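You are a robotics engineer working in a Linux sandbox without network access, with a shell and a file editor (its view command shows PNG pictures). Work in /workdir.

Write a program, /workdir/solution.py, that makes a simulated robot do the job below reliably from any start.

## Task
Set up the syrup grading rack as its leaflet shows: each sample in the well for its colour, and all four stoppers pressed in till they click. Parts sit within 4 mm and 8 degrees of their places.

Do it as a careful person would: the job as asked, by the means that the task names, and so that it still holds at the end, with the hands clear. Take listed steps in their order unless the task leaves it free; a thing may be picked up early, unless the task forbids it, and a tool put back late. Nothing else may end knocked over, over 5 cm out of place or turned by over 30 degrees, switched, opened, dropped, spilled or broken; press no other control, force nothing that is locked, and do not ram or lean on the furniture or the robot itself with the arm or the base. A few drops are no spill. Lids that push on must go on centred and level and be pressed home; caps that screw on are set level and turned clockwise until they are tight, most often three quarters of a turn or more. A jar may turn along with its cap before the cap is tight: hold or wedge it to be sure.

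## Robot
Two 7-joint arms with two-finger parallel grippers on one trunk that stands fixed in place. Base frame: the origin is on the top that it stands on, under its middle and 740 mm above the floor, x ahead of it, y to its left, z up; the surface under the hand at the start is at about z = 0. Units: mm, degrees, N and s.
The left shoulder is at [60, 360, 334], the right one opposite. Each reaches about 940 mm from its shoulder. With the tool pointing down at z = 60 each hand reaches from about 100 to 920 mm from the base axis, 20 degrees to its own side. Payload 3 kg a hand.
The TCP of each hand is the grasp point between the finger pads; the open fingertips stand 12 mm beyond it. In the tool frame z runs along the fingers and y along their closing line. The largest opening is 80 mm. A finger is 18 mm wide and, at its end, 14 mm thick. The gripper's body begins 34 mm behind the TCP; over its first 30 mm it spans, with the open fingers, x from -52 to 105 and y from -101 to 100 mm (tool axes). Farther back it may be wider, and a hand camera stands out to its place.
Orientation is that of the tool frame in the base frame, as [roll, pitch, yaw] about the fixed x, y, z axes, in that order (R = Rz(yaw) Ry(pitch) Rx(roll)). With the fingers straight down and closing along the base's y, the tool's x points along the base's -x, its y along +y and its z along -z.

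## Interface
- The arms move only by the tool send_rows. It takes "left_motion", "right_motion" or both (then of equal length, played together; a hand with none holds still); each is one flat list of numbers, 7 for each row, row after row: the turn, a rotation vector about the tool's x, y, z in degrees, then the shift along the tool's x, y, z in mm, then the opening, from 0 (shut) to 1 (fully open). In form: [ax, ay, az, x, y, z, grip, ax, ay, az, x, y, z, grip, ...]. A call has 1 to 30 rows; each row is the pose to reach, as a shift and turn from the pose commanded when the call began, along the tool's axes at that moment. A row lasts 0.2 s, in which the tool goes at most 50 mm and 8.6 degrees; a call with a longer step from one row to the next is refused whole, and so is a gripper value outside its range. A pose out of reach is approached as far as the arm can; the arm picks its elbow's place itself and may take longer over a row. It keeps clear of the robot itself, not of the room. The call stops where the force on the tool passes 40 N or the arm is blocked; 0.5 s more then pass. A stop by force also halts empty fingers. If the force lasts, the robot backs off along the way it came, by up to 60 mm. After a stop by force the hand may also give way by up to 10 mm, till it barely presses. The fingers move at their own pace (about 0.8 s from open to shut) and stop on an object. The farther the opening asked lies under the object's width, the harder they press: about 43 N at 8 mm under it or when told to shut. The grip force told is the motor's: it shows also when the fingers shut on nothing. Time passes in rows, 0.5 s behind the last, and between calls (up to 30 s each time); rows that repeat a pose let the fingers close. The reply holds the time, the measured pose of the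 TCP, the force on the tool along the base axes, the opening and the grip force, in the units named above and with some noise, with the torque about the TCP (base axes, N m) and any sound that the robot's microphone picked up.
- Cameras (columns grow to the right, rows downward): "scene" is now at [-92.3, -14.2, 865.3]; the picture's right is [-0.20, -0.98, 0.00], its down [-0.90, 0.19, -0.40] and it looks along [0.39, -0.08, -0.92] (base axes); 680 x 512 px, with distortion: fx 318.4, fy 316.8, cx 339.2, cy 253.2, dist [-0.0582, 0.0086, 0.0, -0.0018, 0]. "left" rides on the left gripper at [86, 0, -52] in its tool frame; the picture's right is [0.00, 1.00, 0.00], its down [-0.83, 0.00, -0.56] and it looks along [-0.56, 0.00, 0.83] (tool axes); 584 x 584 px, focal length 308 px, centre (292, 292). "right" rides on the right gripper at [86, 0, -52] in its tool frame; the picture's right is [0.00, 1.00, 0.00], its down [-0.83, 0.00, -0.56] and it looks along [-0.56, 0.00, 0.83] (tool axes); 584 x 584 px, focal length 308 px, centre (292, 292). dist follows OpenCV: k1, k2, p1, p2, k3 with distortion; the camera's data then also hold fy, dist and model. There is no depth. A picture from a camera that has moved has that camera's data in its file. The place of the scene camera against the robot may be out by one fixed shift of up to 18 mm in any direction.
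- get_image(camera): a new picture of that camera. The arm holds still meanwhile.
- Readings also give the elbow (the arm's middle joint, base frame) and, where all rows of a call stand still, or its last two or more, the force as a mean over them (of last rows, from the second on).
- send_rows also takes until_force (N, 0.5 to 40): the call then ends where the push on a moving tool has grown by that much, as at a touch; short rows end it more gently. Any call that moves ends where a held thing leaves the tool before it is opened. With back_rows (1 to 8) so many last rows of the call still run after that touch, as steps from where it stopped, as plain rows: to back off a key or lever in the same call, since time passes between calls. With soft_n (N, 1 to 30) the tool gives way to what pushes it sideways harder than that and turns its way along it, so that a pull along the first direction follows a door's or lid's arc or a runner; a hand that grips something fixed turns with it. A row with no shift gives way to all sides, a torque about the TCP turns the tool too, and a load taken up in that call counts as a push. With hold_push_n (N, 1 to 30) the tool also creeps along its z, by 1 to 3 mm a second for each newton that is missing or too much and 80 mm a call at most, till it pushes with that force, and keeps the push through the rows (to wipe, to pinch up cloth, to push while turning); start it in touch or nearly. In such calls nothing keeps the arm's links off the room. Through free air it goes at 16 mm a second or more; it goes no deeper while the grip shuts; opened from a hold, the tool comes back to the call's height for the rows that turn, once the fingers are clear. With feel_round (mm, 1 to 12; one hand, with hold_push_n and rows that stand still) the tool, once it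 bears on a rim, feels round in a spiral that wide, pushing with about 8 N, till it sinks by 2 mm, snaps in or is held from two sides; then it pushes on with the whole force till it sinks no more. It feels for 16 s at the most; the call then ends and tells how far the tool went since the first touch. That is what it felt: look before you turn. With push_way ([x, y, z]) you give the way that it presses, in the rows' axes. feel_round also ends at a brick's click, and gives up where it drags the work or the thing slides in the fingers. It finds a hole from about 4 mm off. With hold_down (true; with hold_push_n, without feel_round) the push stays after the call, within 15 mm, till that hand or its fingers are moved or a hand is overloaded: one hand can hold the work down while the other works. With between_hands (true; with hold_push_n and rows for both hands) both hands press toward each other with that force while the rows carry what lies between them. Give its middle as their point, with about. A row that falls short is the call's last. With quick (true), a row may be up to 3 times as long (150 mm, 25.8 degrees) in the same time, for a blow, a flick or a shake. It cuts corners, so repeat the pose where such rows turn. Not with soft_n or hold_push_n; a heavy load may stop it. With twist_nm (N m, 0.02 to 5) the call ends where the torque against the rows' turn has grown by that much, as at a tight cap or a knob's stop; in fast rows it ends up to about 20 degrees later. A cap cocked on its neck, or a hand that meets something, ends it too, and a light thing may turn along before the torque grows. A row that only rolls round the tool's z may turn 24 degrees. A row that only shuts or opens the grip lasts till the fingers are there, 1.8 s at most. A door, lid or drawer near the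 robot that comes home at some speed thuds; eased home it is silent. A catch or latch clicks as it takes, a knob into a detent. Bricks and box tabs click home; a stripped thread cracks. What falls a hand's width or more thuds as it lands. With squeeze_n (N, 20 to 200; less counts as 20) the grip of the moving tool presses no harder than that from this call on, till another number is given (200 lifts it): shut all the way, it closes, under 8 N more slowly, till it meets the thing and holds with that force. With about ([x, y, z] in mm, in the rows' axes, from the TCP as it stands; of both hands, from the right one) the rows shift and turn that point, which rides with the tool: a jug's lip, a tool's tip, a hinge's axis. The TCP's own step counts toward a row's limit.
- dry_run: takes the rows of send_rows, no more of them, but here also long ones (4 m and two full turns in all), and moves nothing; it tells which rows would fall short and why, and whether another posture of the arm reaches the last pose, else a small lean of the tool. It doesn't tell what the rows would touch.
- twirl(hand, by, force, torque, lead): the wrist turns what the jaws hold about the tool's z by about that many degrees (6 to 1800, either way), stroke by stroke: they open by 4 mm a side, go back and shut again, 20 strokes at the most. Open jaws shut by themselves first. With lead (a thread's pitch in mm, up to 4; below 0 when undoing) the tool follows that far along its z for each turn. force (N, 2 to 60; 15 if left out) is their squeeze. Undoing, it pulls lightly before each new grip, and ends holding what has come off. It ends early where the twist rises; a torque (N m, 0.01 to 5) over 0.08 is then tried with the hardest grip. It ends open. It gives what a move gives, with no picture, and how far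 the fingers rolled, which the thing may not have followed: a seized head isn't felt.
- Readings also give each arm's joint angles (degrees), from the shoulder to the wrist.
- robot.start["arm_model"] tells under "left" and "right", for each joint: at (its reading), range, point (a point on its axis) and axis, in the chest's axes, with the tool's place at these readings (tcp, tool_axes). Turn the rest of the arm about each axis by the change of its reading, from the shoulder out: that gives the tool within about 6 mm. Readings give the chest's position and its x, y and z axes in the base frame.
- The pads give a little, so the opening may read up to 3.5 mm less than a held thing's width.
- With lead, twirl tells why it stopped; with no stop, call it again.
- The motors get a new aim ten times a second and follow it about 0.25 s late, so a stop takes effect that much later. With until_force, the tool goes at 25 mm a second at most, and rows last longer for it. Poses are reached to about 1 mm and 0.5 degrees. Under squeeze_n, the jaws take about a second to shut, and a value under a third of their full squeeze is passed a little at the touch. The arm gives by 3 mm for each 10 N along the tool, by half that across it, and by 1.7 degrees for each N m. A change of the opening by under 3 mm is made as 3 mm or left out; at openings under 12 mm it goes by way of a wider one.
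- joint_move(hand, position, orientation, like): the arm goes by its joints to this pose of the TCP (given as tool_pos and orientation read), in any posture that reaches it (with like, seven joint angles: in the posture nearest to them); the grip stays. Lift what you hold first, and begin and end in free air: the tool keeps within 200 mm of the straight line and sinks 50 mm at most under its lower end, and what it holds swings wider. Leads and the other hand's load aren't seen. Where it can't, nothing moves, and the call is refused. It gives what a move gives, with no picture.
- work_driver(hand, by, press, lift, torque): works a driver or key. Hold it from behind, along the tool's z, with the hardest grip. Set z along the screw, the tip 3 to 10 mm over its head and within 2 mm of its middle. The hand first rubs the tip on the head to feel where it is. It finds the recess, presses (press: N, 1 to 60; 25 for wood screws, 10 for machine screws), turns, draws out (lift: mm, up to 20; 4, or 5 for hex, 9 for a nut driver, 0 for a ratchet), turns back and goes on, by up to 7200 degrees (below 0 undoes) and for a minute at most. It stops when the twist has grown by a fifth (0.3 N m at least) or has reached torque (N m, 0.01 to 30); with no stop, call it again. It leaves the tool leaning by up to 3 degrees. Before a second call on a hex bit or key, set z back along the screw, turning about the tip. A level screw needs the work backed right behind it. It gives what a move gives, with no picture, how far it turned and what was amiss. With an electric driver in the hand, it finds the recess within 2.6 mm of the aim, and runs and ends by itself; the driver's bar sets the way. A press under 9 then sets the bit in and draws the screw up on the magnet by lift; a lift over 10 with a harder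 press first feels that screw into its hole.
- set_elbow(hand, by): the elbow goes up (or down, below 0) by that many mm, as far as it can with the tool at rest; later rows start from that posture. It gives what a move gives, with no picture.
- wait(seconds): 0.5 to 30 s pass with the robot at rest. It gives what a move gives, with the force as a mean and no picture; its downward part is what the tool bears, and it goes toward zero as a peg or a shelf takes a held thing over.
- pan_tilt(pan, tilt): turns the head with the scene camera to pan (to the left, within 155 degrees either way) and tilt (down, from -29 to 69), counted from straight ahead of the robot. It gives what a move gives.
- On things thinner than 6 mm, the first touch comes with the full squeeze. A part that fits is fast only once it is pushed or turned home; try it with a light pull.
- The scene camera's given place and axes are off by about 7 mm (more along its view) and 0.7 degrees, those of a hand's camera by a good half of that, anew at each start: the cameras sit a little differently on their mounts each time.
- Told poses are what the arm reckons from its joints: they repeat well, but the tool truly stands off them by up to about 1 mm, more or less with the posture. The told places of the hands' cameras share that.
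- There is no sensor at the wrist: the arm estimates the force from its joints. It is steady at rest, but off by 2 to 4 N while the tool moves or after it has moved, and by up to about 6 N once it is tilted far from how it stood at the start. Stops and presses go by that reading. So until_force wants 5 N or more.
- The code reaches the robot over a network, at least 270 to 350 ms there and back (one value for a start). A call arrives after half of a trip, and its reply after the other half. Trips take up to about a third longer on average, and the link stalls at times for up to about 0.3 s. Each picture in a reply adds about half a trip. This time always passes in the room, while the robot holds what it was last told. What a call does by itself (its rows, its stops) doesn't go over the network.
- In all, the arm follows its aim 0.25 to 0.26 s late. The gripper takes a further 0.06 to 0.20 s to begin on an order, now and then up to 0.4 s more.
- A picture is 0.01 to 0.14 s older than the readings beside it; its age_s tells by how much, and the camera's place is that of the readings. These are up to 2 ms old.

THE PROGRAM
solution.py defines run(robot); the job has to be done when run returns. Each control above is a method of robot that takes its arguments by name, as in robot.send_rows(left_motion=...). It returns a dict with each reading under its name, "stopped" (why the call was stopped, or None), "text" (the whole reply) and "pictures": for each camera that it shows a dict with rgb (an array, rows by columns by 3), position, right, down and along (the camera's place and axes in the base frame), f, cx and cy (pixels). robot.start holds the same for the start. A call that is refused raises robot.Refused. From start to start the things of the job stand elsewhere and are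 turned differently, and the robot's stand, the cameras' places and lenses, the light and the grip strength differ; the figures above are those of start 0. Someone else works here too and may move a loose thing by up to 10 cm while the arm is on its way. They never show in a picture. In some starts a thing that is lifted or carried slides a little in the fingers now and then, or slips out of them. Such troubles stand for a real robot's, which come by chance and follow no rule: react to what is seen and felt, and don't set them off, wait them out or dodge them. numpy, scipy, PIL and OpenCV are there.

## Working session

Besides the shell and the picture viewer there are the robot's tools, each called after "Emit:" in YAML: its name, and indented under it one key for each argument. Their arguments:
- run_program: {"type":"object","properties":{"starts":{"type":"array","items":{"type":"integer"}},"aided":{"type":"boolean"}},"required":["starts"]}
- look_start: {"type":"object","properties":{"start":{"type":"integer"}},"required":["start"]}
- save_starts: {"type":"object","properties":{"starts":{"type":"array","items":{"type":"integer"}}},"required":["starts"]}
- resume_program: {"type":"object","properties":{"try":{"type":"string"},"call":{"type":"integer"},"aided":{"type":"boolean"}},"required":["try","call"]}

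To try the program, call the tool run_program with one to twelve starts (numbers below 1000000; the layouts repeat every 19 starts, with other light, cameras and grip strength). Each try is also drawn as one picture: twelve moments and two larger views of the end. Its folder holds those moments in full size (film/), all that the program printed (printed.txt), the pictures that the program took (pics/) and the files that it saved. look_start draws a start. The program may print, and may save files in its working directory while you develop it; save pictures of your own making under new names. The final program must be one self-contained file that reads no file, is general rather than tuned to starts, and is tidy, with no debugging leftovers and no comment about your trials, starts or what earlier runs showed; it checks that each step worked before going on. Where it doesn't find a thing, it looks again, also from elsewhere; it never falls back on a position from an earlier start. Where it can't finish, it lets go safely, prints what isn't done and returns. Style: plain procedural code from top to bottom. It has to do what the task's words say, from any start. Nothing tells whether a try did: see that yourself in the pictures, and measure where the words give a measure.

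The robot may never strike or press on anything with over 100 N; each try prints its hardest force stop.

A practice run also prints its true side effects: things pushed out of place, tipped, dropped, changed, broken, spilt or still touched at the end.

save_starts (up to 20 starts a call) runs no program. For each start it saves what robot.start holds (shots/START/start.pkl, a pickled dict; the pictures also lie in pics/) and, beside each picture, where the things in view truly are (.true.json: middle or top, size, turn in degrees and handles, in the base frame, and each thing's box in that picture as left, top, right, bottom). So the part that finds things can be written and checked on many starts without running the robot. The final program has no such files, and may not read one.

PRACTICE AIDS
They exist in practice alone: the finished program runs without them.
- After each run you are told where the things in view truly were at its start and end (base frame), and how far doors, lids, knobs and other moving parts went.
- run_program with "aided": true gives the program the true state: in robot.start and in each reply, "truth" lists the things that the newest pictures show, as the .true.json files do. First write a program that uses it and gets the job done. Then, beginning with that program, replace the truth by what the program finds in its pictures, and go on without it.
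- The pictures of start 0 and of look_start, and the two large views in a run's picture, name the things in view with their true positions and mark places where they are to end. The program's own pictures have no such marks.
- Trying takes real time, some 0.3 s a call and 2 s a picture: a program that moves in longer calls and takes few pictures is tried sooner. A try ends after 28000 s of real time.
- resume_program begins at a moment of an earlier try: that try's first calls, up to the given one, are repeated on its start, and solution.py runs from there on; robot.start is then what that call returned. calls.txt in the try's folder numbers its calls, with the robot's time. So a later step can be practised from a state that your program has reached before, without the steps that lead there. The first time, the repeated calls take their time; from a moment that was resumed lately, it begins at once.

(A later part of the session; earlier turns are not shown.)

```bash
cd /workdir && ls && wc -l src/*.py dev/*.py && cat dev/build.sh && ls runs | tail -5
```

```text
__pycache__
dev
pics
runs
shots
solution.py
src
start0
    26 src/10_head.py
    74 src/20_geom.py
    97 src/25_shapes.py
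   321 src/30_motion.py
    91 src/40_views.py
   131 src/45_fit.py
    78 src/50_rack.py
   188 src/55_find.py
   183 src/60_plan.py
   148 src/70_stock.py
   286 src/80_job.py
    29 dev/base0.py
    52 dev/lib.py
    21 dev/m1.py
    47 dev/m2.py
    31 dev/m3.py
    12 dev/sheet.py
    11 dev/t.py
    14 dev/t_cal.py
    19 dev/t_find.py
    21 dev/t_over.py
    10 dev/t_plan.py
    15 dev/t_spot.py
    10 dev/t_stop.py
    20 dev/truthlib.py
    57 dev/x_collect.py
    67 dev/x_log.py
    53 dev/x_manip1.py
   116 dev/x_manip2.py
    27 dev/x_survey.py
    24 dev/x_test1.py
    35 dev/x_test2.py
    39 dev/x_test3.py
    26 dev/x_test4.py
  2379 total
#!/bin/bash
# usage: build.sh [extra files]  -> solution.py
cd /workdir; cat src/*.py "$@" > solution.py; python3 -m py_compile solution.py
015_start3
015_start4
015_start6
015_start8
015_start9
```

```bash
cd /workdir && cat src/10_head.py src/20_geom.py src/25_shapes.py src/30_motion.py
```

```text
"""Sets up the syrup grading rack: four samples, four stoppers, the hydrometer, the backing plate.

Units are mm, degrees and N. A tool pose is a place with a heading (the way that the hand camera
faces) and a lean about the closing line (above 0 with the camera side up).
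"""
from itertools import permutations, product
from types import SimpleNamespace as Record

import cv2
import numpy as np
from scipy.spatial.transform import Rotation

HANDS = ("left", "right")
UP = np.array([0.0, 0.0, 1.0])
HIGH = 320.0  # a height of the TCP that clears everything on the table
PARKED = np.array([20.0, -42.0, 0.0, 72.0, 0.0, 90.0, -45.0])  # joint angles of an arm put away, high up

# The rack in its own frame: x runs from the golden well to the round hole, y toward the slot.
RACK_TOP, RACK_FLOOR, RACK_HALF = 40.0, 16.0, (135.0, 40.0)
WELLS, WELL_HALF = [(-105.0, -12.0), (-50.0, -12.0), (5.0, -12.0), (60.0, -12.0)], 15.8
HOLE, HOLE_RADIUS = (112.0, -12.0), 8.6
SLOT, SLOT_HALF = (-22.5, 27.0), (101.2, 2.6)

# A stopper's origin is the middle of its cap; that of the other things is the middle of their foot.
SAMPLE_TOP, CAP_HALF, STOPPER_FOOT, TRAY_FLOOR = 73.0, 6.5, 16.5, 6.0


# ---------------------------------------------------------------- geometry

def turn(axis, degrees):
    return Rotation.from_euler(axis, degrees, degrees=True).as_matrix()


def spin(vector):
    return Rotation.from_rotvec(vector, degrees=True).as_matrix()


def spin_of(matrix):
    return Rotation.from_matrix(matrix).as_rotvec(degrees=True)


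def tool_axes(heading, lean):
    return turn("z", heading) @ turn("y", 180.0 + lean)


def wrap(angle, period=360.0):
    return (angle + period / 2) % period - period / 2


def length(vector):
    return np.linalg.norm(vector, axis=-1)


def unit(vector):
    return vector / np.maximum(length(vector), 1e-9)[..., None]


def bearing(vector):
    return np.degrees(np.arctan2(vector[..., 1], vector[..., 0]))


def way(degrees):
    angle = np.radians(degrees)
    return np.stack([np.cos(angle), np.sin(angle), 0 * angle], -1)


def placed(pose, points):
    """Points of a level thing with the pose (x, y, z, yaw), in the base frame."""
    return np.asarray(points, float) @ turn("z", pose[3]).T + pose[:3]


def corners(low, high):
    return np.array([[x, y, z] for x in (low[0], high[0]) for y in (low[1], high[1])
                     for z in (low[2], high[2])], float)


def line_marks(start, end, count):
    """Marks along an edge: rows of a point and the edge's direction there."""
    start, end = np.array(start, float), np.array(end, float)
    share = (np.arange(count)[:, None] + 0.5) / count
    return np.hstack([start + share * (end - start), np.tile(unit(end - start), (count, 1))])


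def ring_marks(x, y, z, radius, count):
    angles = (np.arange(count) + 0.5) * 360.0 / count
    return np.hstack([radius * way(angles) + [x, y, z], way(angles + 90)])


def frame_marks(x, y, z, half_x, half_y, pitch, inset=1.5):
    """Marks round a level rectangle, counter-clockwise."""
    sides = []
    for angle, out, half in ((0, half_x, half_y), (90, half_y, half_x), (180, half_x, half_y), (270, half_y, half_x)):
        middle, along = np.array([x, y, z]) + out * way(angle), (half - inset) * way(angle + 90)
        sides.append(line_marks(middle - along, middle + along, max(2, int(2 * half / pitch))))
    return np.vstack(sides)


def moved_marks(marks, axes, origin):
    return np.hstack([marks[:, :3] @ axes.T + origin, marks[:, 3:6] @ axes.T])


# ---------------------------------------------------------------- things

def lathe(profile, count=24):
    """Vertices of a body of revolution from (radius, z) pairs."""
    return np.vstack([radius * way(np.arange(count) * 360.0 / count) + z * UP for radius, z in profile])


def skin(low, high, pitch):
    """Points all over the faces of a box."""
    ticks = [np.linspace(a, b, max(2, int((b - a) / pitch) + 2)) for a, b in zip(low, high)]
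    grid = np.stack(np.meshgrid(*ticks), -1).reshape(-1, 3)
    return grid[((grid == low) | (grid == high)).any(1)]


def rod(radius, low, high, pitch=5.0, count=12):
    return lathe([(radius, z) for z in np.linspace(low, high, int((high - low) / pitch) + 2)], count)


def leaflet_face():
    across, up = np.meshgrid(np.linspace(-210, 210, 43), np.linspace(0, 1, 29))
    return np.stack([across, 123 * up, 265 * up], -1).reshape(-1, 3)


def tray_points():
    rim = frame_marks(0, -3, 12, 114, 99, 5, 0)[:, :3]
    sockets = [lathe([(11, 14)], 8) + [x, -63, 0] for x in (-72, -24, 24, 72)]
    clips = [skin((x - 12, 55, 6), (x + 12, 75, 20), 8) for x in (-70, 70)]
    return np.vstack([rim, rim - [0, 0, 6], rod(12, 6, 30)] + sockets + clips)


CLOUDS = {
    "rack": skin((-137, -42, 0), (137, 42, RACK_TOP), 8),
    "sample": np.vstack([skin((-15, -15, 0), (15, 15, 54), 6), rod(9.8, 57, 73), [[0, 0, 73]]]),
    "stopper": np.vstack([rod(11.5, -6.5, 6.5), rod(5.5, -16.5, -9, count=6), [[0, 0, 6.5]]]),
    "hydrometer": np.vstack([rod(8, 0, 62, count=8), rod(4, 66, 131, 4, 4)]),
    "plate": skin((-100, -2, 0), (100, 2, 90), 7),
    "leaflet": leaflet_face(),
    "tray": tray_points(),
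}


def new_thing(kind, origin, axes=np.eye(3)):
    return Record(kind=kind, origin=np.array(origin, float), axes=axes, well=0, in_rack=False, pressed=False, home=False)


def cloud_of(thing):
    return CLOUDS[thing.kind] @ thing.axes.T + thing.origin


def obstacles(job, arm, without=None):
    """Points on everything that is known to stand in an arm's way."""
    load = arm.load and arm.load.thing
    clouds = [cloud_of(thing) for thing in job.things if thing is not without and thing is not load]
    return np.vstack(clouds + [job.clutter, job.body] + [other.at_rest for other in job.arms if other is not arm])


def hand_boxes(opening):
    """The hand as boxes (low, high) in the tool frame: fingers, body, lead, camera and wrist."""
    boxes = []
    for half_x, inner, outer, low, high in ((9.5, 0, 15, -6, 12), (10, 2, 21, -18, -6), (11, 6, 27, -34, -18)):
        boxes.append([(-half_x, opening / 2 + inner, low), (half_x, opening / 2 + outer, high)])
        boxes.append([(-half_x, -opening / 2 - outer, low), (half_x, -opening / 2 - inner, high)])
    boxes += [[(-23, -102, -60), (23, 102, -34)], [(-32, -102, -150), (32, 102, -60)],
              [(-53, -17, -97), (-23, 17, -48)], [(23, -9, -106), (80, 9, -70)],
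              [(70, -17, -97), (110, 17, -48)], [(-46, -46, -260), (46, 46, -100)]]
    return np.array(boxes, float)


GUARD = np.array([[(-57.0, -20.0, -97.0), (0.0, 20.0, -34.0)]])  # what the robot adds to the hand to guard itself


def box_gap(boxes, origin, axes, points, table=2.0):
    """The least distance (up to 30) from boxes that ride with a tool to the points; below 0 if they meet the table."""
    middle, half = boxes.mean(1), (boxes[:, 1] - boxes[:, 0]) / 2
    if (origin[2] + middle @ axes[2] - half @ np.abs(axes[2])).min() < table:
        return -1.0
    local = (points - origin) @ axes
    local = local[((local > boxes[:, 0].min(0) - 30) & (local < boxes[:, 1].max(0) + 30)).all(1)]
    out = np.abs(local[:, None] - middle) - half
    return (length(np.maximum(out, 0)) + np.minimum(out.max(-1), 0)).min(initial=30.0)


def robot_points(arms):
    """The arms' feet with the margin that the robot keeps from them, their columns, and the foot of the mast."""
    foot, column = lathe([(84, z) for z in range(0, 140, 12)], 48), lathe([(66, z) for z in range(150, 280, 20)])
    return np.vstack([foot + arm.shoulder + [9, -4 * arm.side, 0] for arm in arms]
                     + [column + arm.shoulder for arm in arms] + [skin((-90, -60, 0), (80, 60, 120), 15)])


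def parked_points(arm):
    """The shoulder and the upper arm of a parked arm."""
    _, _, hinges, axes = forward(arm, PARKED)
    ball = lathe([(62 * np.cos(angle), 62 * np.sin(angle)) for angle in np.linspace(-1.3, 1.3, 7)], 14)
    middles = [hinges[1] + along * axes[1] for along in (-68, -34, 0, 34, 68)]
    middles += [hinges[1] + share * (hinges[3] - hinges[1]) for share in (0.2, 0.4, 0.6)]
    return np.vstack([ball + middle for middle in middles])

# ---------------------------------------------------------------- arms

class Setback(Exception):
    """A step didn't work out as planned."""


def camera_of(picture):
    axes = np.array([picture["right"], picture["down"], picture["along"]], float).T
    return np.array(picture["position"], float), Rotation.from_matrix(axes).as_matrix()


def new_arm(start, hand):
    model, chest = start["arm_model"][hand], np.array(start["chest position"])
    axes = unit(np.array(model["axis"], float))
    cross = np.array([np.cross(np.eye(3), axis) for axis in axes])
    points = np.array(model["point"], float) + chest
    place, tool = np.array(start[hand + "_tool_pos"], float), turn("xyz", start[hand + "_orientation"])
    eye, camera = camera_of(start["pictures"][hand])
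    arm = Record(hand=hand, side=1 if hand == "left" else -1, zero=np.array(model["at"], float),
                  limits=np.array(model["range"], float), points=points, axes=axes, cross=cross,
                  shoulder=points[0] * [1, 1, 0], tcp=np.array(model["tcp"], float) + chest,
                  tool=Rotation.from_matrix(np.array(model["tool_axes"], float).T).as_matrix(),
                  eye=tool.T @ (eye - place), camera=tool.T @ camera,
                  opening=80.0, load=None, mount=np.zeros(6), heading=None, parked=False)
    arm.at_rest = parked_points(arm)
    return arm


def forward(arm, joints):
    """The tool's place and axes, and each joint's point and axis, at these joint angles."""
    angles = np.radians(joints - arm.zero)[:, None, None]
    steps = np.eye(3) + np.sin(angles) * arm.cross + (1 - np.cos(angles)) * (arm.cross @ arm.cross)
    rotation, shift, points, axes = np.eye(3), np.zeros(3), np.empty((7, 3)), np.empty((7, 3))
    for i in range(7):
        points[i], axes[i] = rotation @ arm.points[i] + shift, rotation @ arm.axes[i]
        rotation = rotation @ steps[i]
        shift = points[i] - rotation @ arm.points[i]
    return rotation @ arm.tcp + shift, rotation @ arm.tool, points, axes


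def joints_toward(arm, joints, pose):
    """The joint angles nearest to these that reach a pose close by, as the arm itself picks them."""
    goal = tool_axes(pose[3], pose[4])
    for _ in range(3):
        tcp, tool, hinges, axes = forward(arm, joints)
        skew = goal @ tool.T - tool @ goal.T
        error = np.r_[(pose[:3] - tcp) / 300, skew[2, 1] / 2, skew[0, 2] / 2, skew[1, 0] / 2]
        jacobian = np.vstack([np.cross(axes, tcp - hinges).T / 300, axes.T])
        joints = joints + np.degrees(jacobian.T @ np.linalg.solve(jacobian @ jacobian.T + 1e-4 * np.eye(6), error))
    return joints, length(error) < 0.01


def spare_range(arm, joints):
    """Degrees left to the nearest joint limit, or to a straight elbow."""
    return min(np.minimum(joints - arm.limits[:, 0], arm.limits[:, 1] - joints).min(), joints[3] - 36)


def links_clear(arm, joints, points):
    hinges = forward(arm, joints)[2]
    forearm = hinges[3] + np.linspace(0, 1, 7)[:, None] * (hinges[4] - hinges[3])
    tall = points[points[:, 2] > forearm[:, 2].min() - 85]
    return forearm[:, 2].min() > 90 and length(tall[:, None] - forearm).min(initial=99) > 70


def posture_after(arm, joints, poses, points):
    """The joint angles after these poses, or None where a joint runs out or the forearm meets something."""
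    for pose in poses:
        before = joints
        joints, reached = joints_toward(arm, joints, pose)
        if not reached or spare_range(arm, joints) < 2 or np.abs(joints - before).max() > 35 \
                or not links_clear(arm, joints, points):
            return None
    return joints


def natural_joints(arm, pose):
    """The posture with the elbow up that reaches a pose, or None."""
    pose = headings_for(arm, pose)
    facing = bearing(pose[:3] - arm.shoulder)
    joints = np.array([-arm.side * facing, 15, 0, 130, 0, 35, arm.side * (pose[3] - facing)])
    start = np.r_[forward(arm, joints)[0], pose[3], 0]
    for share in np.linspace(0, 1, 7)[1:]:
        joints, reached = joints_toward(arm, joints, start + share * (pose - start))
    return joints if reached and spare_range(arm, joints) > 3 else None


def tool_now(job, arm):
    return np.array(job.now[arm.hand + "_tool_pos"], float), turn("xyz", job.now[arm.hand + "_orientation"])


def joints_now(job, arm):
    return np.array(job.now[arm.hand + "_joint angles"], float)


def width_now(job, arm):
    return job.now[arm.hand + "_grip_width"]


def pose_now(job, arm, near=None):
    """The measured pose as (x, y, z, heading, lean), the heading counted on through whole turns."""
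    place, axes = tool_now(job, arm)
    near = arm.heading if near is None else near
    near = bearing(place - arm.shoulder) + arm.side * joints_now(job, arm)[6] if near is None else near
    heading = near + wrap(bearing(axes[:, 1]) - 90 - near)
    return np.r_[place, heading, np.degrees(np.arctan2(axes[2, 0], -axes[2, 2]))]


def shifted(pose, shift):
    return pose + np.r_[shift, 0, 0]


def leg(start, end, pace=40.0):
    """Poses from start to end that begin and end gently, at most pace mm apart."""
    change = end - start
    rows = max(length(change[:3]) / pace, length(change[3:]) / 7.5)
    count = int(np.ceil(rows * 1.2)) + (rows > 1)
    weights = np.minimum(1.0, 0.5 * np.minimum(np.arange(count) + 1, count - np.arange(count)))
    return [start + share * change for share in np.cumsum(weights) / weights.sum()] if count else [end]


def route(arm, start, end, height, timing):
    """Up to a height, across while keeping off the shoulder, and down. The hand turns early, on the way or late."""
    top = max(height, start[2], end[2])
    first, last = np.r_[start[:2], top, start[3:]], np.r_[end[:2], top, end[3:]]
    middle = {"early": np.r_[first[:3], last[3:]], "late": np.r_[last[:3], first[3:]]}.get(timing)
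    stops = [start, first, last, end] if middle is None else [start, first, middle, last, end]
    poses = []
    for a, b in zip(stops, stops[1:]):
        if np.abs(a - b).max() < 0.05:
            continue
        near = [min(length(pose[:2] - arm.shoulder[:2]), 350.0) for pose in (a, b)]
        for pose in leg(a, b, 36.0):
            share = length(pose[:2] - a[:2]) / max(length(b[:2] - a[:2]), 1e-6)
            out = pose[:2] - arm.shoulder[:2]
            pose[:2] += unit(out) * max(0.0, near[0] + share * (near[1] - near[0]) - length(out))
            before = poses[-1] if poses else start
            poses += list(np.linspace(before, pose, 2 + int(length(pose[:3] - before[:3]) / 42))[1:])
    return poses or [end]


def headings_for(arm, pose):
    """The pose with its heading put into the range of the arm's last joint."""
    facing = bearing(pose[:3] - arm.shoulder)
    middle = facing + arm.side * arm.limits[6].mean()
    return np.r_[pose[:3], middle + wrap(pose[3] - middle), pose[4]]


def gap_at(boxes, pose, points):
    return box_gap(boxes, pose[:3], tool_axes(pose[3], pose[4]), points)


def find_route(arm, joints, start, end, points, boxes):
    """The lowest route that the joints can follow and that clears everything: (poses, joints at its end)."""
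    end = headings_for(arm, end)
    under = -min((corners(*box) @ tool_axes(0, lean)[2]).min() for box in boxes for lean in (start[4], end[4]))
    near = length(end[:2] - start[:2]) < 100 and abs(end[3] - start[3]) < 30
    for clear in (30.0, 65.0, 145.0, 115.0, 210.0, 300.0)[0 if near else 2:]:
        for timing in ("along", "late", "early"):
            poses = route(arm, start, end, clear + max(under, 12.0), timing)
            crossing = [pose for pose in poses
                        if min(np.abs(pose - other)[[0, 1, 3, 4]].max() for other in (start, end)) > 1]
            if all(gap_at(boxes, pose, points) > 14 for pose in crossing):
                reached = posture_after(arm, joints, poses, points)
                if reached is not None:
                    return poses, reached
    return None, None


def rows_for(job, arm, poses):
    place, axes = tool_now(job, arm)
    rows = [np.r_[spin_of(axes.T @ tool_axes(pose[3], pose[4])), axes.T @ (pose[:3] - place), arm.opening / 80]
            for pose in poses]
    return {arm.hand + "_motion": [float(value) for value in np.concatenate(rows)]}


def send(job, arm, poses, **options):
    """Plays poses in one call and returns why it was stopped, if it was."""
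    try:
        job.now = job.robot.send_rows(**rows_for(job, arm, poses), **options)
    except job.robot.Refused as refusal:
        raise Setback(f"a move of the {arm.hand} arm was refused: {refusal}")
    job.clicked |= "snap" in job.now["text"]
    arm.heading, arm.parked = pose_now(job, arm, poses[len(poses) // 2][3])[3], False
    return job.now["stopped"]


def follow(job, arm, poses):
    """Plays a path through free air."""
    calls = -(-len(poses) // 22)
    for part in np.array_split(np.array(poses), calls):
        stopped = send(job, arm, list(part))
        if stopped or length(tool_now(job, arm)[0] - part[-1][:3]) > 6:
            raise Setback(f"the {arm.hand} arm didn't get to {part[-1].round()} ({stopped})")


def go_straight(job, arm, pose, pace=40.0):
    follow(job, arm, leg(pose_now(job, arm), pose, pace))


def reachable(job, arm, poses):
    """Asks the robot whether the arm gets through these poses from where it is."""
    keep = np.unique(np.linspace(0, len(poses) - 1, min(len(poses), 30)).round().astype(int))
    try:
        return "fall short" not in job.robot.dry_run(**rows_for(job, arm, [poses[i] for i in keep]))["text"]
    except job.robot.Refused:
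        return False


def load_box(hold):
    cloud = CLOUDS[hold.thing.kind] @ hold.axes.T + hold.origin
    return np.array([[cloud.min(0), cloud.max(0)]])


def carried_boxes(arm):
    """The hand's boxes, and one round its load."""
    boxes = hand_boxes(max(arm.opening, 30.0))
    return boxes if arm.load is None else np.concatenate([boxes, load_box(arm.load)])


def at_height(pose, height):
    return np.r_[pose[:2], height, pose[3:]]


def rise(job, arm, height):
    """Straight up, as far as the arm gets."""
    pose = pose_now(job, arm)
    if pose[2] < height - 2:
        send(job, arm, leg(pose, at_height(pose, height)))


def swing_is_clear(job, arm, start, end):
    points, boxes = obstacles(job, arm), hand_boxes(80.0)
    for share in np.linspace(0, 1, 16)[1:]:
        joints = start + share * (end - start)
        tcp, tool = forward(arm, joints)[:2]
        if tcp[2] < 200 or box_gap(boxes, tcp, tool, points) < 20 or not links_clear(arm, joints, points):
            return False
    return True


def joint_move(job, arm, joints):
    tcp, tool = forward(arm, joints)[:2]
    orientation = Rotation.from_matrix(tool).as_euler("xyz", degrees=True)
    try:
        job.now = job.robot.joint_move(hand=arm.hand, position=tcp.tolist(), orientation=orientation.tolist(),
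                                       like=joints.tolist())
    except job.robot.Refused as refusal:
        raise Setback(f"the {arm.hand} arm can't swing to {tcp.round()}: {refusal}")
    arm.heading, arm.parked = None, False
    if job.now["stopped"]:
        raise Setback(f"the {arm.hand} arm was stopped in a swing: {job.now['stopped']}")


def swing(job, arm, joints):
    """Takes the empty hand by the joints to a posture high over the table."""
    for height in (HIGH, HIGH + 70, HIGH + 140):
        rise(job, arm, height)
        if swing_is_clear(job, arm, joints_now(job, arm), joints):
            break
    start = joints_now(job, arm)
    try:
        joint_move(job, arm, joints)
    except Setback:
        if job.now["stopped"]:
            raise
        for share in (0.33, 0.67, 1.0):
            joint_move(job, arm, start + share * (joints - start))


def park(job, arm):
    """Puts the arm away over its own shoulder."""
    if not arm.parked:
        swing(job, arm, PARKED)
        arm.parked = True


def make_room(job, arm):
    for other in job.arms:
        if other is not arm:
            park(job, other)


def posture_above(job, arm, pose, joints):
    """The posture high over a pose from which the arm comes down to it with these joint angles."""
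    pose = headings_for(arm, pose)
    points, boxes = obstacles(job, arm), hand_boxes(30.0)
    for height in (HIGH, HIGH - 50, HIGH - 100):
        poses = leg(pose, at_height(pose, max(height, pose[2])))
        above = posture_after(arm, joints, poses, points)
        if above is not None and gap_at(boxes, poses[-1], points) > 25:
            return above
    return None


def travel(job, arm, pose):
    """Brings the hand to a pose over whatever stands about."""
    points = obstacles(job, arm)
    poses, _ = find_route(arm, joints_now(job, arm), pose_now(job, arm), pose, points, carried_boxes(arm))
    if poses is None:
        raise Setback(f"the {arm.hand} arm has no way to {pose.round()}")
    follow(job, arm, poses)


def reach(job, arm, pose):
    """Brings the empty hand to a pose, in a natural posture."""
    make_room(job, arm)
    joints = natural_joints(arm, pose)
    above = None if joints is None else posture_above(job, arm, pose, joints)
    if above is None:
        raise Setback(f"the {arm.hand} arm can't reach {pose.round()}")
    poses, after = find_route(arm, joints_now(job, arm), pose_now(job, arm), pose, obstacles(job, arm), carried_boxes(arm))
    if poses is None or np.abs(after - joints).max() > 25:
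        swing(job, arm, above)
        poses = leg(pose_now(job, arm), headings_for(arm, pose))
    follow(job, arm, poses)


def set_opening(job, arm, opening):
    arm.opening = opening
    job.now = job.robot.send_rows(**{arm.hand + "_motion": [0.0] * 6 + [opening / 80]})
```

```bash
cd /workdir && cat src/70_stock.py src/80_job.py
```

```text
# ---------------------------------------------------------------- taking stock

STATIONS = np.array([(343, 380, 322, 0, 20), (430, 250, 322, 0, 20), (330, 250, 322, 0, 32), (343, 120, 322, 0, 20)], float)
COUNTS = {"plate": 1, "sample": 4, "hydrometer": 1, "stopper": 4}
HUES = np.array([(0.14, 0.41), (0.33, 0.17), (0.11, 0.01), (0.0, 0.0)])  # yellow, orange, red-brown, black


def pictures_from(job, arm, poses):
    views = []
    for pose in poses:
        try:
            reach(job, arm, pose)
            views.append(look(job, arm))
        except Setback as setback:
            print("a view is left out:", setback)
    return views


def survey(job, shift=(0, 0, 0, 0, 0)):
    """Pictures of the whole table from both hands."""
    return [view for arm in sorted(job.arms, key=lambda arm: arm.parked)
            for view in pictures_from(job, arm, (STATIONS + shift) * [1, arm.side, 1, arm.side, 1])]


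def rack_at(pose):
    return new_thing("rack", pose[:3], turn("z", pose[3]))


def with_rack(job, rack, thing):
    """The origin and the axes that a thing in the rack has with the rack at another pose."""
    change = rack.axes @ job.rack.axes.T
    return change @ (thing.origin - job.rack.origin) + rack.origin, change @ thing.axes


def fit_rack(job, guess, views):
    others = [new_thing(thing.kind, *with_rack(job, guess, thing)) if thing.in_rack else thing
              for thing in job.things if thing is not job.rack]
    return fit(guess, sights_of(guess, views, others), [4, 4, 0.01, 0.01, 0.01, 2], (5, 3, 2, 1.2))


def move_rack(job, rack):
    for thing in [thing for thing in job.things if thing.in_rack] + [job.rack]:
        thing.origin, thing.axes = with_rack(job, rack, thing)


def spot_rack_in(views):
    """Each picture's best match of the rack anywhere on the table, the surest first."""
    spotted = [spot_rack(view, np.r_[330.0, view.eye[1]], np.array([190, 300]), np.arange(0.0, 360.0, 4.0)) for view in views]
    return sorted(spotted, key=lambda entry: -entry[0])


def get_bearings(job):
    """Finds the rack and calibrates both hand cameras on it. Returns the pictures of the table."""
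    views = survey(job)
    score, pose = spot_rack_in(views)[0]
    if score < 0.7:
        raise Setback("the rack isn't in sight")
    job.rack = rack_at(pose)
    job.things = [job.rack] + find("leaflet", views, [job.rack])[:1]
    for arm in sorted(job.arms, key=lambda arm: arm.parked):
        out = pose[:3] - arm.shoulder
        spot = arm.shoulder + unit(out) * max(length(out), 380.0) + 190 * UP
        close = pictures_from(job, arm, [np.r_[spot, bearing(out) + angle, 0] for angle in (-80, 0, 80)])
        pose = calibrate(arm, close + [view for view in views if view.arm is arm], pose)
    move_rack(job, rack_at(pose))
    return views


def check_seat(job, thing, views):
    """Fits a thing that was put into the rack and notes if it is home. Tells if it is there at all."""
    seat = new_thing(thing.kind, seat_of(job, thing.kind, thing.well), job.rack.axes)
    sights = sights_of(seat, views, [other for other in job.things if other is not thing and other is not job.rack])
    spread = {"sample": [1, 1, 5, 0.01, 0.01, 2], "plate": [2, 1, 5, 1.5, 3, 0.5]}.get(thing.kind, [2, 2, 5, 3, 3, 0.01])
    guesses = [new_thing(seat.kind, seat.origin + height * UP, seat.axes @ turn("y", tilt)) for height, tilt in
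               {"stopper": [(0, 0), (9, 0)], "plate": [(0, 0), (12, 7), (12, -7), (24, 0)]}.get(thing.kind, [(0, 0), (12, 0), (24, 0)])]
    found = max((fit(guess, sights, spread, (3, 2, 1.2), floor=RACK_TOP + 1) for guess in guesses), key=lambda found: found.score)
    off = found.origin - seat.origin
    thing.home = found.score > 0.3 and abs(off[2]) < 3.5 and length(off) < 5 and tilt_of(found) < 7 and thing.pressed
    thing.origin, thing.axes = (np.r_[found.origin[:2], seat.origin[2]], seat.axes) if thing.home else (found.origin, found.axes)
    return found.score > 0.3


def assign_wells(job, bottles, views):
    """Gives each loose sample the well for its colour."""
    hues = np.array([hue_of(bottle, sights_of(bottle, views, job.things)) for bottle in bottles]).reshape(-1, 2)
    taken = [thing.well for thing in job.things if thing.kind == "sample" and thing.in_rack]
    wells = min(permutations(set(range(4)) - set(taken), len(bottles)),
                key=lambda wells: ((hues - job.hues[list(wells)]) ** 2).sum())
    for bottle, well, hue in zip(bottles, wells, hues):
        bottle.well = well
        if len(bottles) == 4:
            job.hues[well] = hue


def clutter_in(views):
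    """Points on what is green in all pictures, and so no part of the job."""
    grid, cues, points = plan_grid(AREA[0], AREA[1] + [0, 100], 10.0), [greenness(view) for view in views], []
    for height in range(15, 125, 20):
        values = np.array([laid_out(view, cue, [], grid + height * UP) for view, cue in zip(views, cues)])
        points.append(grid[(np.nansum(values, 0) > 1.9) & (np.nansum(1 - values, 0) < 0.5)] + height * UP)
    return np.vstack(points)


def bare_places(job, views):
    """A few places in easy reach with nothing but plain wood round them."""
    grid, disc = plan_grid((180, -480), (440, 480), 3.0), length(plan_grid((-39, -39), (39, 39), 3.0)) < 39
    flats = [laid_out(view, np.log(view.rgb[..., 1] + 10), [], grid) for view in views]
    edges = [mean_over(np.minimum(np.hypot(*np.gradient(flat)), 0.1) ** 2, disc) for flat in flats]
    rough = (np.nansum(edges, 0) + 0.001) / (np.isfinite(edges).sum(0) + 0.1)
    points = np.vstack([cloud_of(thing) for thing in job.things] + [job.body, job.clutter])
    spots = [spot for _, spot in peaks_of(-rough, grid, 10, 50)]
    return sorted(spots, key=lambda spot: -min(120.0, length(points[:, :2] - spot[:2]).min()))[:3]


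def take_stock(job, views):
    """Works out from pictures of the table where everything is. Tells if all was found."""
    rack = fit_rack(job, job.rack, views)
    if rack.score < 0.45:
        rack = max([rack] + [fit_rack(job, rack_at(pose), views) for _, pose in spot_rack_in(views)], key=lambda rack: rack.score)
    move_rack(job, rack)
    trays = [thing for thing in job.things if thing.kind == "tray"]
    job.things = [job.rack] + [thing for thing in job.things if thing.in_rack]
    job.things = [thing for thing in job.things if thing is job.rack or check_seat(job, thing, views)]
    job.things += [leaflet for leaflet in find("leaflet", views, job.things)[:1] if leaflet.score > 0.25]
    job.clutter, loose = clutter_in(views), {}
    for kind, count in COUNTS.items():
        missing = count - sum(thing.kind == kind for thing in job.things)
        found = find(kind, views, job.things) if missing else []
        for thing in found:
            thing.score -= 0.1 * sum(length(thing.origin - place) < 8 for place in job.doubted)
        loose[kind] = sorted((thing for thing in found if thing.score > 0.33), key=lambda thing: -thing.score)[:missing]
        job.things += loose[kind]
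    assign_wells(job, loose["sample"], views)
    for plate, hydrometer in product(loose["plate"], loose["hydrometer"]):
        offset = (plate.origin - hydrometer.origin) * [1, 1, 0]
        if abs(length(offset) - 65) < 6:
            trays = [new_thing("tray", hydrometer.origin * [1, 1, 0], turn("z", bearing(plate.axes[:, 1] * (plate.axes[:, 1] @ offset)) - 90))]
    job.things += trays
    job.bare = bare_places(job, views)
    return all(sum(thing.kind == kind for thing in job.things) == count for kind, count in COUNTS.items())


def look_round(job, views=None):
    """Takes stock, with more pictures from elsewhere if something is missing."""
    views = views or survey(job)
    if not take_stock(job, views):
        take_stock(job, survey(job, (25, -60, -40, -25, -4)) + views)

# ---------------------------------------------------------------- moving one part

def close_looks(job, plan):
    """Two pictures of a thing, the last from right over its grasp."""
    arm, kind, views = plan.arm, plan.hold.thing.kind, []
    hover, points = shifted(plan.grasp, 55 * UP), obstacles(job, arm)
    ahead, beside = way(hover[3]), way(hover[3] + 90)
    sideways = [70 * beside + 60 * UP, -70 * beside + 60 * UP]
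    forward_first = [80 * ahead + 40 * UP] * int(kind != "plate" and hover[4] < 25)
    for shift in forward_first + sideways + [60 * ahead + 80 * UP, 90 * UP]:
        pose = shifted(hover, shift)
        poses, _ = find_route(arm, joints_now(job, arm), pose_now(job, arm), pose, points, carried_boxes(arm))
        if poses is not None and gap_at(hand_boxes(plan.opening), pose, points) > 14 and reachable(job, arm, poses):
            follow(job, arm, poses)
            views.append(look(job, arm))
            break
    travel(job, arm, hover)
    return views + [look(job, arm)]


def relocate(job, thing, views):
    """Updates a thing's pose from close pictures."""
    sights = sights_of(thing, views, job.things)
    if thing.kind == "stopper" and not thing.in_rack:
        found = fit_stopper(thing.origin, sights)
    else:
        found = fit(thing, sights, SPREADS[thing.kind], (4, 2.5, 1.5, 1.2), floor=(RACK_TOP + 1) * thing.in_rack)
    if found.score < 0.35 or found.support[-1] < 0.2:
        job.doubted.append(thing.origin)
        raise Setback(f"the {thing.kind} isn't at {thing.origin.round()}")
    thing.origin, thing.axes = found.origin, found.axes


def check_neighbours(job, thing, views):
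    """Makes sure that the loose things round a thing still stand where they were."""
    for other in job.things:
        if other.kind in COUNTS and other is not thing and not other.in_rack and length(other.origin - thing.origin) < 200:
            sights = [(view, free) for view, free in sights_of(other, views, job.things)
                      if sample(free, project(view, cloud_of(other))).mean() > 0.7]
            if sights and fit(other, sights, SPREADS[other.kind], (3, 2, 1.2)).support.max() < 0.2:
                raise Setback(f"the {other.kind} isn't at {other.origin.round()} any more")


def prepare(job, thing, wary):
    """Brings a hand over a thing and returns a plan that suits what it sees from there."""
    views = []
    for _ in range(10):
        plan = plan_for(job, thing)
        arm = plan.arm
        make_room(job, arm)
        swing(job, arm, plan.above)
        set_opening(job, arm, plan.opening)
        if reachable(job, arm, leg(pose_now(job, arm), plan.grasp)[::3] + [plan.grasp] + plan.carry):
            views = views[-2:] + close_looks(job, plan)
            relocate(job, thing, views)
            if wary:
                check_neighbours(job, thing, views)
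            plan = best_transfer(job, thing, plan.settings_for, plan.search.replace("coarse", "fine"), plan)
            if plan is None:
                continue
            arm.opening = plan.opening
            if reachable(job, arm, leg(pose_now(job, arm), plan.grasp, 15.0)):
                return plan
        job.failures.append((arm, plan.grasp))
    raise Setback(f"no grasp of the {thing.kind} is in reach")


def holding(job, arm):
    return arm.load is not None and width_now(job, arm) > arm.load.width / 2


def take(job, plan):
    """Grasps a thing and lifts it."""
    arm, thing = plan.arm, plan.hold.thing
    follow(job, arm, leg(pose_now(job, arm), shifted(plan.grasp, 55 * UP)) + leg(shifted(plan.grasp, 55 * UP), shifted(plan.grasp, 20 * UP)))
    send(job, arm, leg(pose_now(job, arm), plan.grasp, 4.0), until_force=10)
    if length(pose_now(job, arm)[:3] - plan.grasp[:3]) < 2.5:
        set_opening(job, arm, 0.0)
    if arm.opening > 0 or abs(width_now(job, arm) + 1 - plan.width) > (12 if plan.search == "sweep" else 3.5):
        job.failures.append((arm, plan.grasp))
        set_opening(job, arm, plan.opening)
        raise Setback(f"the fingers didn't get hold of the {thing.kind}")
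    arm.load, plan.hold.width, plan.hold.taken_at = plan.hold, plan.width, plan.grasp
    thing.in_rack = thing.home = False
    go_straight(job, arm, shifted(plan.grasp, 35 * UP), 8.0)


def look_at_load(job, arm):
    """Takes a picture with the load in the hand, and heeds it if the load has slid. Returns the picture."""
    view, hold, thing = look(job, arm), arm.load, arm.load.thing
    if not holding(job, arm):
        raise Setback(f"the {thing.kind} slipped out of the fingers")
    thing.origin, thing.axes = view.place + view.tool @ hold.origin, view.tool @ hold.axes
    if thing.kind != "plate":
        sights = sights_of(thing, [view], [])
        frame = np.array([np.cross(view.tool[:, 1], UP), view.tool[:, 1], UP]).T
        kept = fit(thing, sights, [0.7, 0.3, 0.7, 0.01, 0.7, 0.01], (2, 1.2), frame)
        slid = max((fit(new_thing(thing.kind, thing.origin - drop * UP, thing.axes), sights, [2, 0.3, 3, 0.01, 5, 0.01], (3, 2, 1.2), frame)
                    for drop in (0, 5, 10, 15)), key=lambda found: found.score)
        if slid.score > kept.score + 0.15:
            thing.origin, thing.axes = slid.origin, slid.axes
            hold.origin, hold.axes = view.tool.T @ (thing.origin - view.place) * [1, 0, 1], view.tool.T @ thing.axes
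    return view


def setting_near(job, arm, pose):
    """The tool pose next to this one that seats the load."""
    settings = [setting for setting, _ in settings_in_rack(job, arm.load)]
    if not settings:
        raise Setback(f"the {arm.load.thing.kind} has turned in the fingers")
    setting = min(settings, key=lambda setting: abs(wrap(setting[3] - pose[3])))
    return np.r_[setting[:3], pose[3] + wrap(setting[3] - pose[3]), setting[4]]


def lower(job, arm, height, force, pace=2.5):
    """Straight down to a height of the TCP, or till the push has grown by a force."""
    pose = pose_now(job, arm)
    send(job, arm, leg(pose, at_height(pose, height), max(pace, (pose[2] - height) / 23)), until_force=force)


def push_down(job, arm, shifts, force, **options):
    """Keeps pushing straight down while the tool goes through level shifts."""
    pose = pose_now(job, arm)
    send(job, arm, [shifted(pose, shift) for shift in shifts], hold_push_n=force,
         push_way=(-UP @ tool_now(job, arm)[1]).tolist(), **options)


def insert(job, arm, setting, depth):
    """Lowers the load into its seat, feeling for the opening if it meets the rim. Tells if it went in."""
    def above():
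        return pose_now(job, arm)[2] - setting[2]

    kind = arm.load.thing.kind
    lower(job, arm, setting[2] - 3, 7)
    if above() > depth - 4 and holding(job, arm):
        push_down(job, arm, np.zeros((3, 3)), 10, feel_round=4)
        if 2.5 < above() < depth - 4:
            lower(job, arm, setting[2] - 3, 7)
    if 2.5 < above() < depth - 2 and kind != "stopper" and holding(job, arm):
        along = way(setting[3]) * (kind == "plate")
        push_down(job, arm, [step * along for step in (0, 1, 2, 3, 3, 2, 1, 0, -1, -2, -3, -3, -2, -1, 0, 0)], 12)
    return above() < depth - 4


def release(job, arm):
    """Opens the fingers a little and lifts them off."""
    set_opening(job, arm, arm.load.width + 12)
    arm.load = None
    rise(job, arm, pose_now(job, arm)[2] + 60)


def press_stopper(job, arm, stopper):
    """Presses a stopper with the shut fingertips till it clicks."""
    points = obstacles(job, arm, stopper)
    top = stopper.origin + (CAP_HALF + tips_below(0)) * UP
    poses = [np.r_[top, pose_now(job, arm)[3] + angle, 0.0] for angle in (0, 45, -45, 90, -90, 180)]
    pose = min(poses, key=lambda pose: pose_cost(pose, 0.0, points) + posture_cost(arm, natural_joints(arm, pose)))
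    set_opening(job, arm, 0.0)
    reach(job, arm, shifted(pose, 30 * UP))
    lower(job, arm, pose[2] - 4, 6)
    lower(job, arm, pose[2] - 16, 27, 1.0)
    rise(job, arm, pose[2] + 60)


def put_in_rack(job, arm, setting):
    """Carries the load to its seat, puts it in and checks it."""
    thing = arm.load.thing
    depth = STOPPER_FOOT - CAP_HALF if thing.kind == "stopper" else RACK_TOP - RACK_FLOOR
    travel(job, arm, shifted(setting, (depth + 24) * UP))
    for _ in range(3):
        rack = fit_rack(job, job.rack, [look_at_load(job, arm)])
        if rack.score < 0.3:
            raise Setback("the rack isn't where it was")
        move_rack(job, rack)
        setting, job.clicked = setting_near(job, arm, setting), False
        go_straight(job, arm, shifted(setting, (depth + 16) * UP), 10.0)
        if insert(job, arm, setting, depth):
            break
        rise(job, arm, setting[2] + depth + 24)
    else:
        raise Setback(f"the {thing.kind} doesn't go in")
    if thing.kind == "stopper" and not job.clicked:
        lower(job, arm, setting[2] - 10, 22, 1.5)
    release(job, arm)
    thing.origin, thing.axes, thing.in_rack = seat_of(job, thing.kind, thing.well), job.rack.axes, True
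    if thing.kind == "stopper" and not job.clicked:
        press_stopper(job, arm, thing)
    thing.pressed = job.clicked or thing.kind != "stopper"
    if thing.kind != "stopper":
        set_opening(job, arm, 60.0)
    if thing.kind == "plate":
        go_straight(job, arm, shifted(pose_now(job, arm), 70 * UP - 60 * job.rack.axes[:, 1]))
    if not check_seat(job, thing, [look(job, arm)]) or not thing.home:
        raise Setback(f"the {thing.kind} isn't home")


def put_down(job, arm, pose):
    """Sets the load down by touch, about at a pose."""
    travel(job, arm, shifted(pose, 30 * UP))
    lower(job, arm, pose[2] - 10, 5)
    release(job, arm)


def let_go(job):
    """Puts back what a hand still holds, and takes both hands up."""
    for arm in job.arms:
        try:
            if holding(job, arm):
                rise(job, arm, pose_now(job, arm)[2] + 40)
                put_down(job, arm, arm.load.taken_at)
        except Setback as setback:
            print("setting the load down right here:", setback)
            lower(job, arm, tips_below(pose_now(job, arm)[4]) + 2, 5)
            release(job, arm)
        arm.load = None
        if not arm.parked:
            rise(job, arm, HIGH)


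def do_step(job, kind, well, wary):
    """Puts one part into its seat, or a stopper that is hard to take onto a better place."""
    loose = [thing for thing in job.things if thing.kind == kind and not thing.home
             and (thing.well == well or kind == "stopper" and not thing.in_rack)]
    if not loose:
        raise Setback(f"no {kind} for it is in sight")
    thing = max(loose, key=lambda thing: 1000 * thing.in_rack - tilt_of(thing)
                + min(200.0, length(job.body[:, :2] - thing.origin[:2]).min()))
    thing.well = well
    plan = prepare(job, thing, wary)
    take(job, plan)
    if plan.settings_for is settings_in_rack:
        put_in_rack(job, plan.arm, plan.setting)
    else:
        put_down(job, plan.arm, plan.setting)
        look_round(job)


# ---------------------------------------------------------------- the job

GRADES = ("golden", "amber", "dark", "very dark")
STEPS = ([("sample", well, f"the {grade} sample") for well, grade in enumerate(GRADES)]
         + [("stopper", well, f"the stopper of the {grade} sample") for well, grade in enumerate(GRADES)]
         + [("hydrometer", 0, "the hydrometer"), ("plate", 0, "the backing plate")])
TRIES = 7


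def open_steps(job):
    return [step for step in STEPS if at_home(job, *step[:2]) is None]


def work(job):
    """Takes the leaflet's steps in order, looks round after each setback, and checks all at the end."""
    tries, checked = dict.fromkeys(STEPS, 0), False
    while True:
        steps = [step for step in open_steps(job)
                 if tries[step] < TRIES and (step[0] != "stopper" or at_home(job, "sample", step[1]))]
        if not steps and checked:
            return
        checked = not steps
        try:
            if steps:
                tries[steps[0]] += 1
                do_step(job, *steps[0][:2], wary=tries[steps[0]] == 1)
                continue
        except Setback as setback:
            print(f"{steps[0][2]}: {setback}")
            let_go(job)
        look_round(job)


def run(robot):
    arms = [new_arm(robot.start, hand) for hand in HANDS]
    job = Record(robot=robot, now=robot.start, arms=arms, body=robot_points(arms), things=[], rack=None, hues=HUES.copy(),
                 clutter=np.zeros((0, 3)), bare=[], failures=[], doubted=[], clicked=False)
    for _ in range(3):
        try:
            look_round(job, get_bearings(job))
            work(job)
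            break
        except Setback as setback:
            print("starting over:", setback)
    for arm in arms:
        rise(job, arm, HIGH)
    undone = [name for _, _, name in open_steps(job)]
    print("not done: " + ", ".join(undone) if undone else "the rack is set up")
```

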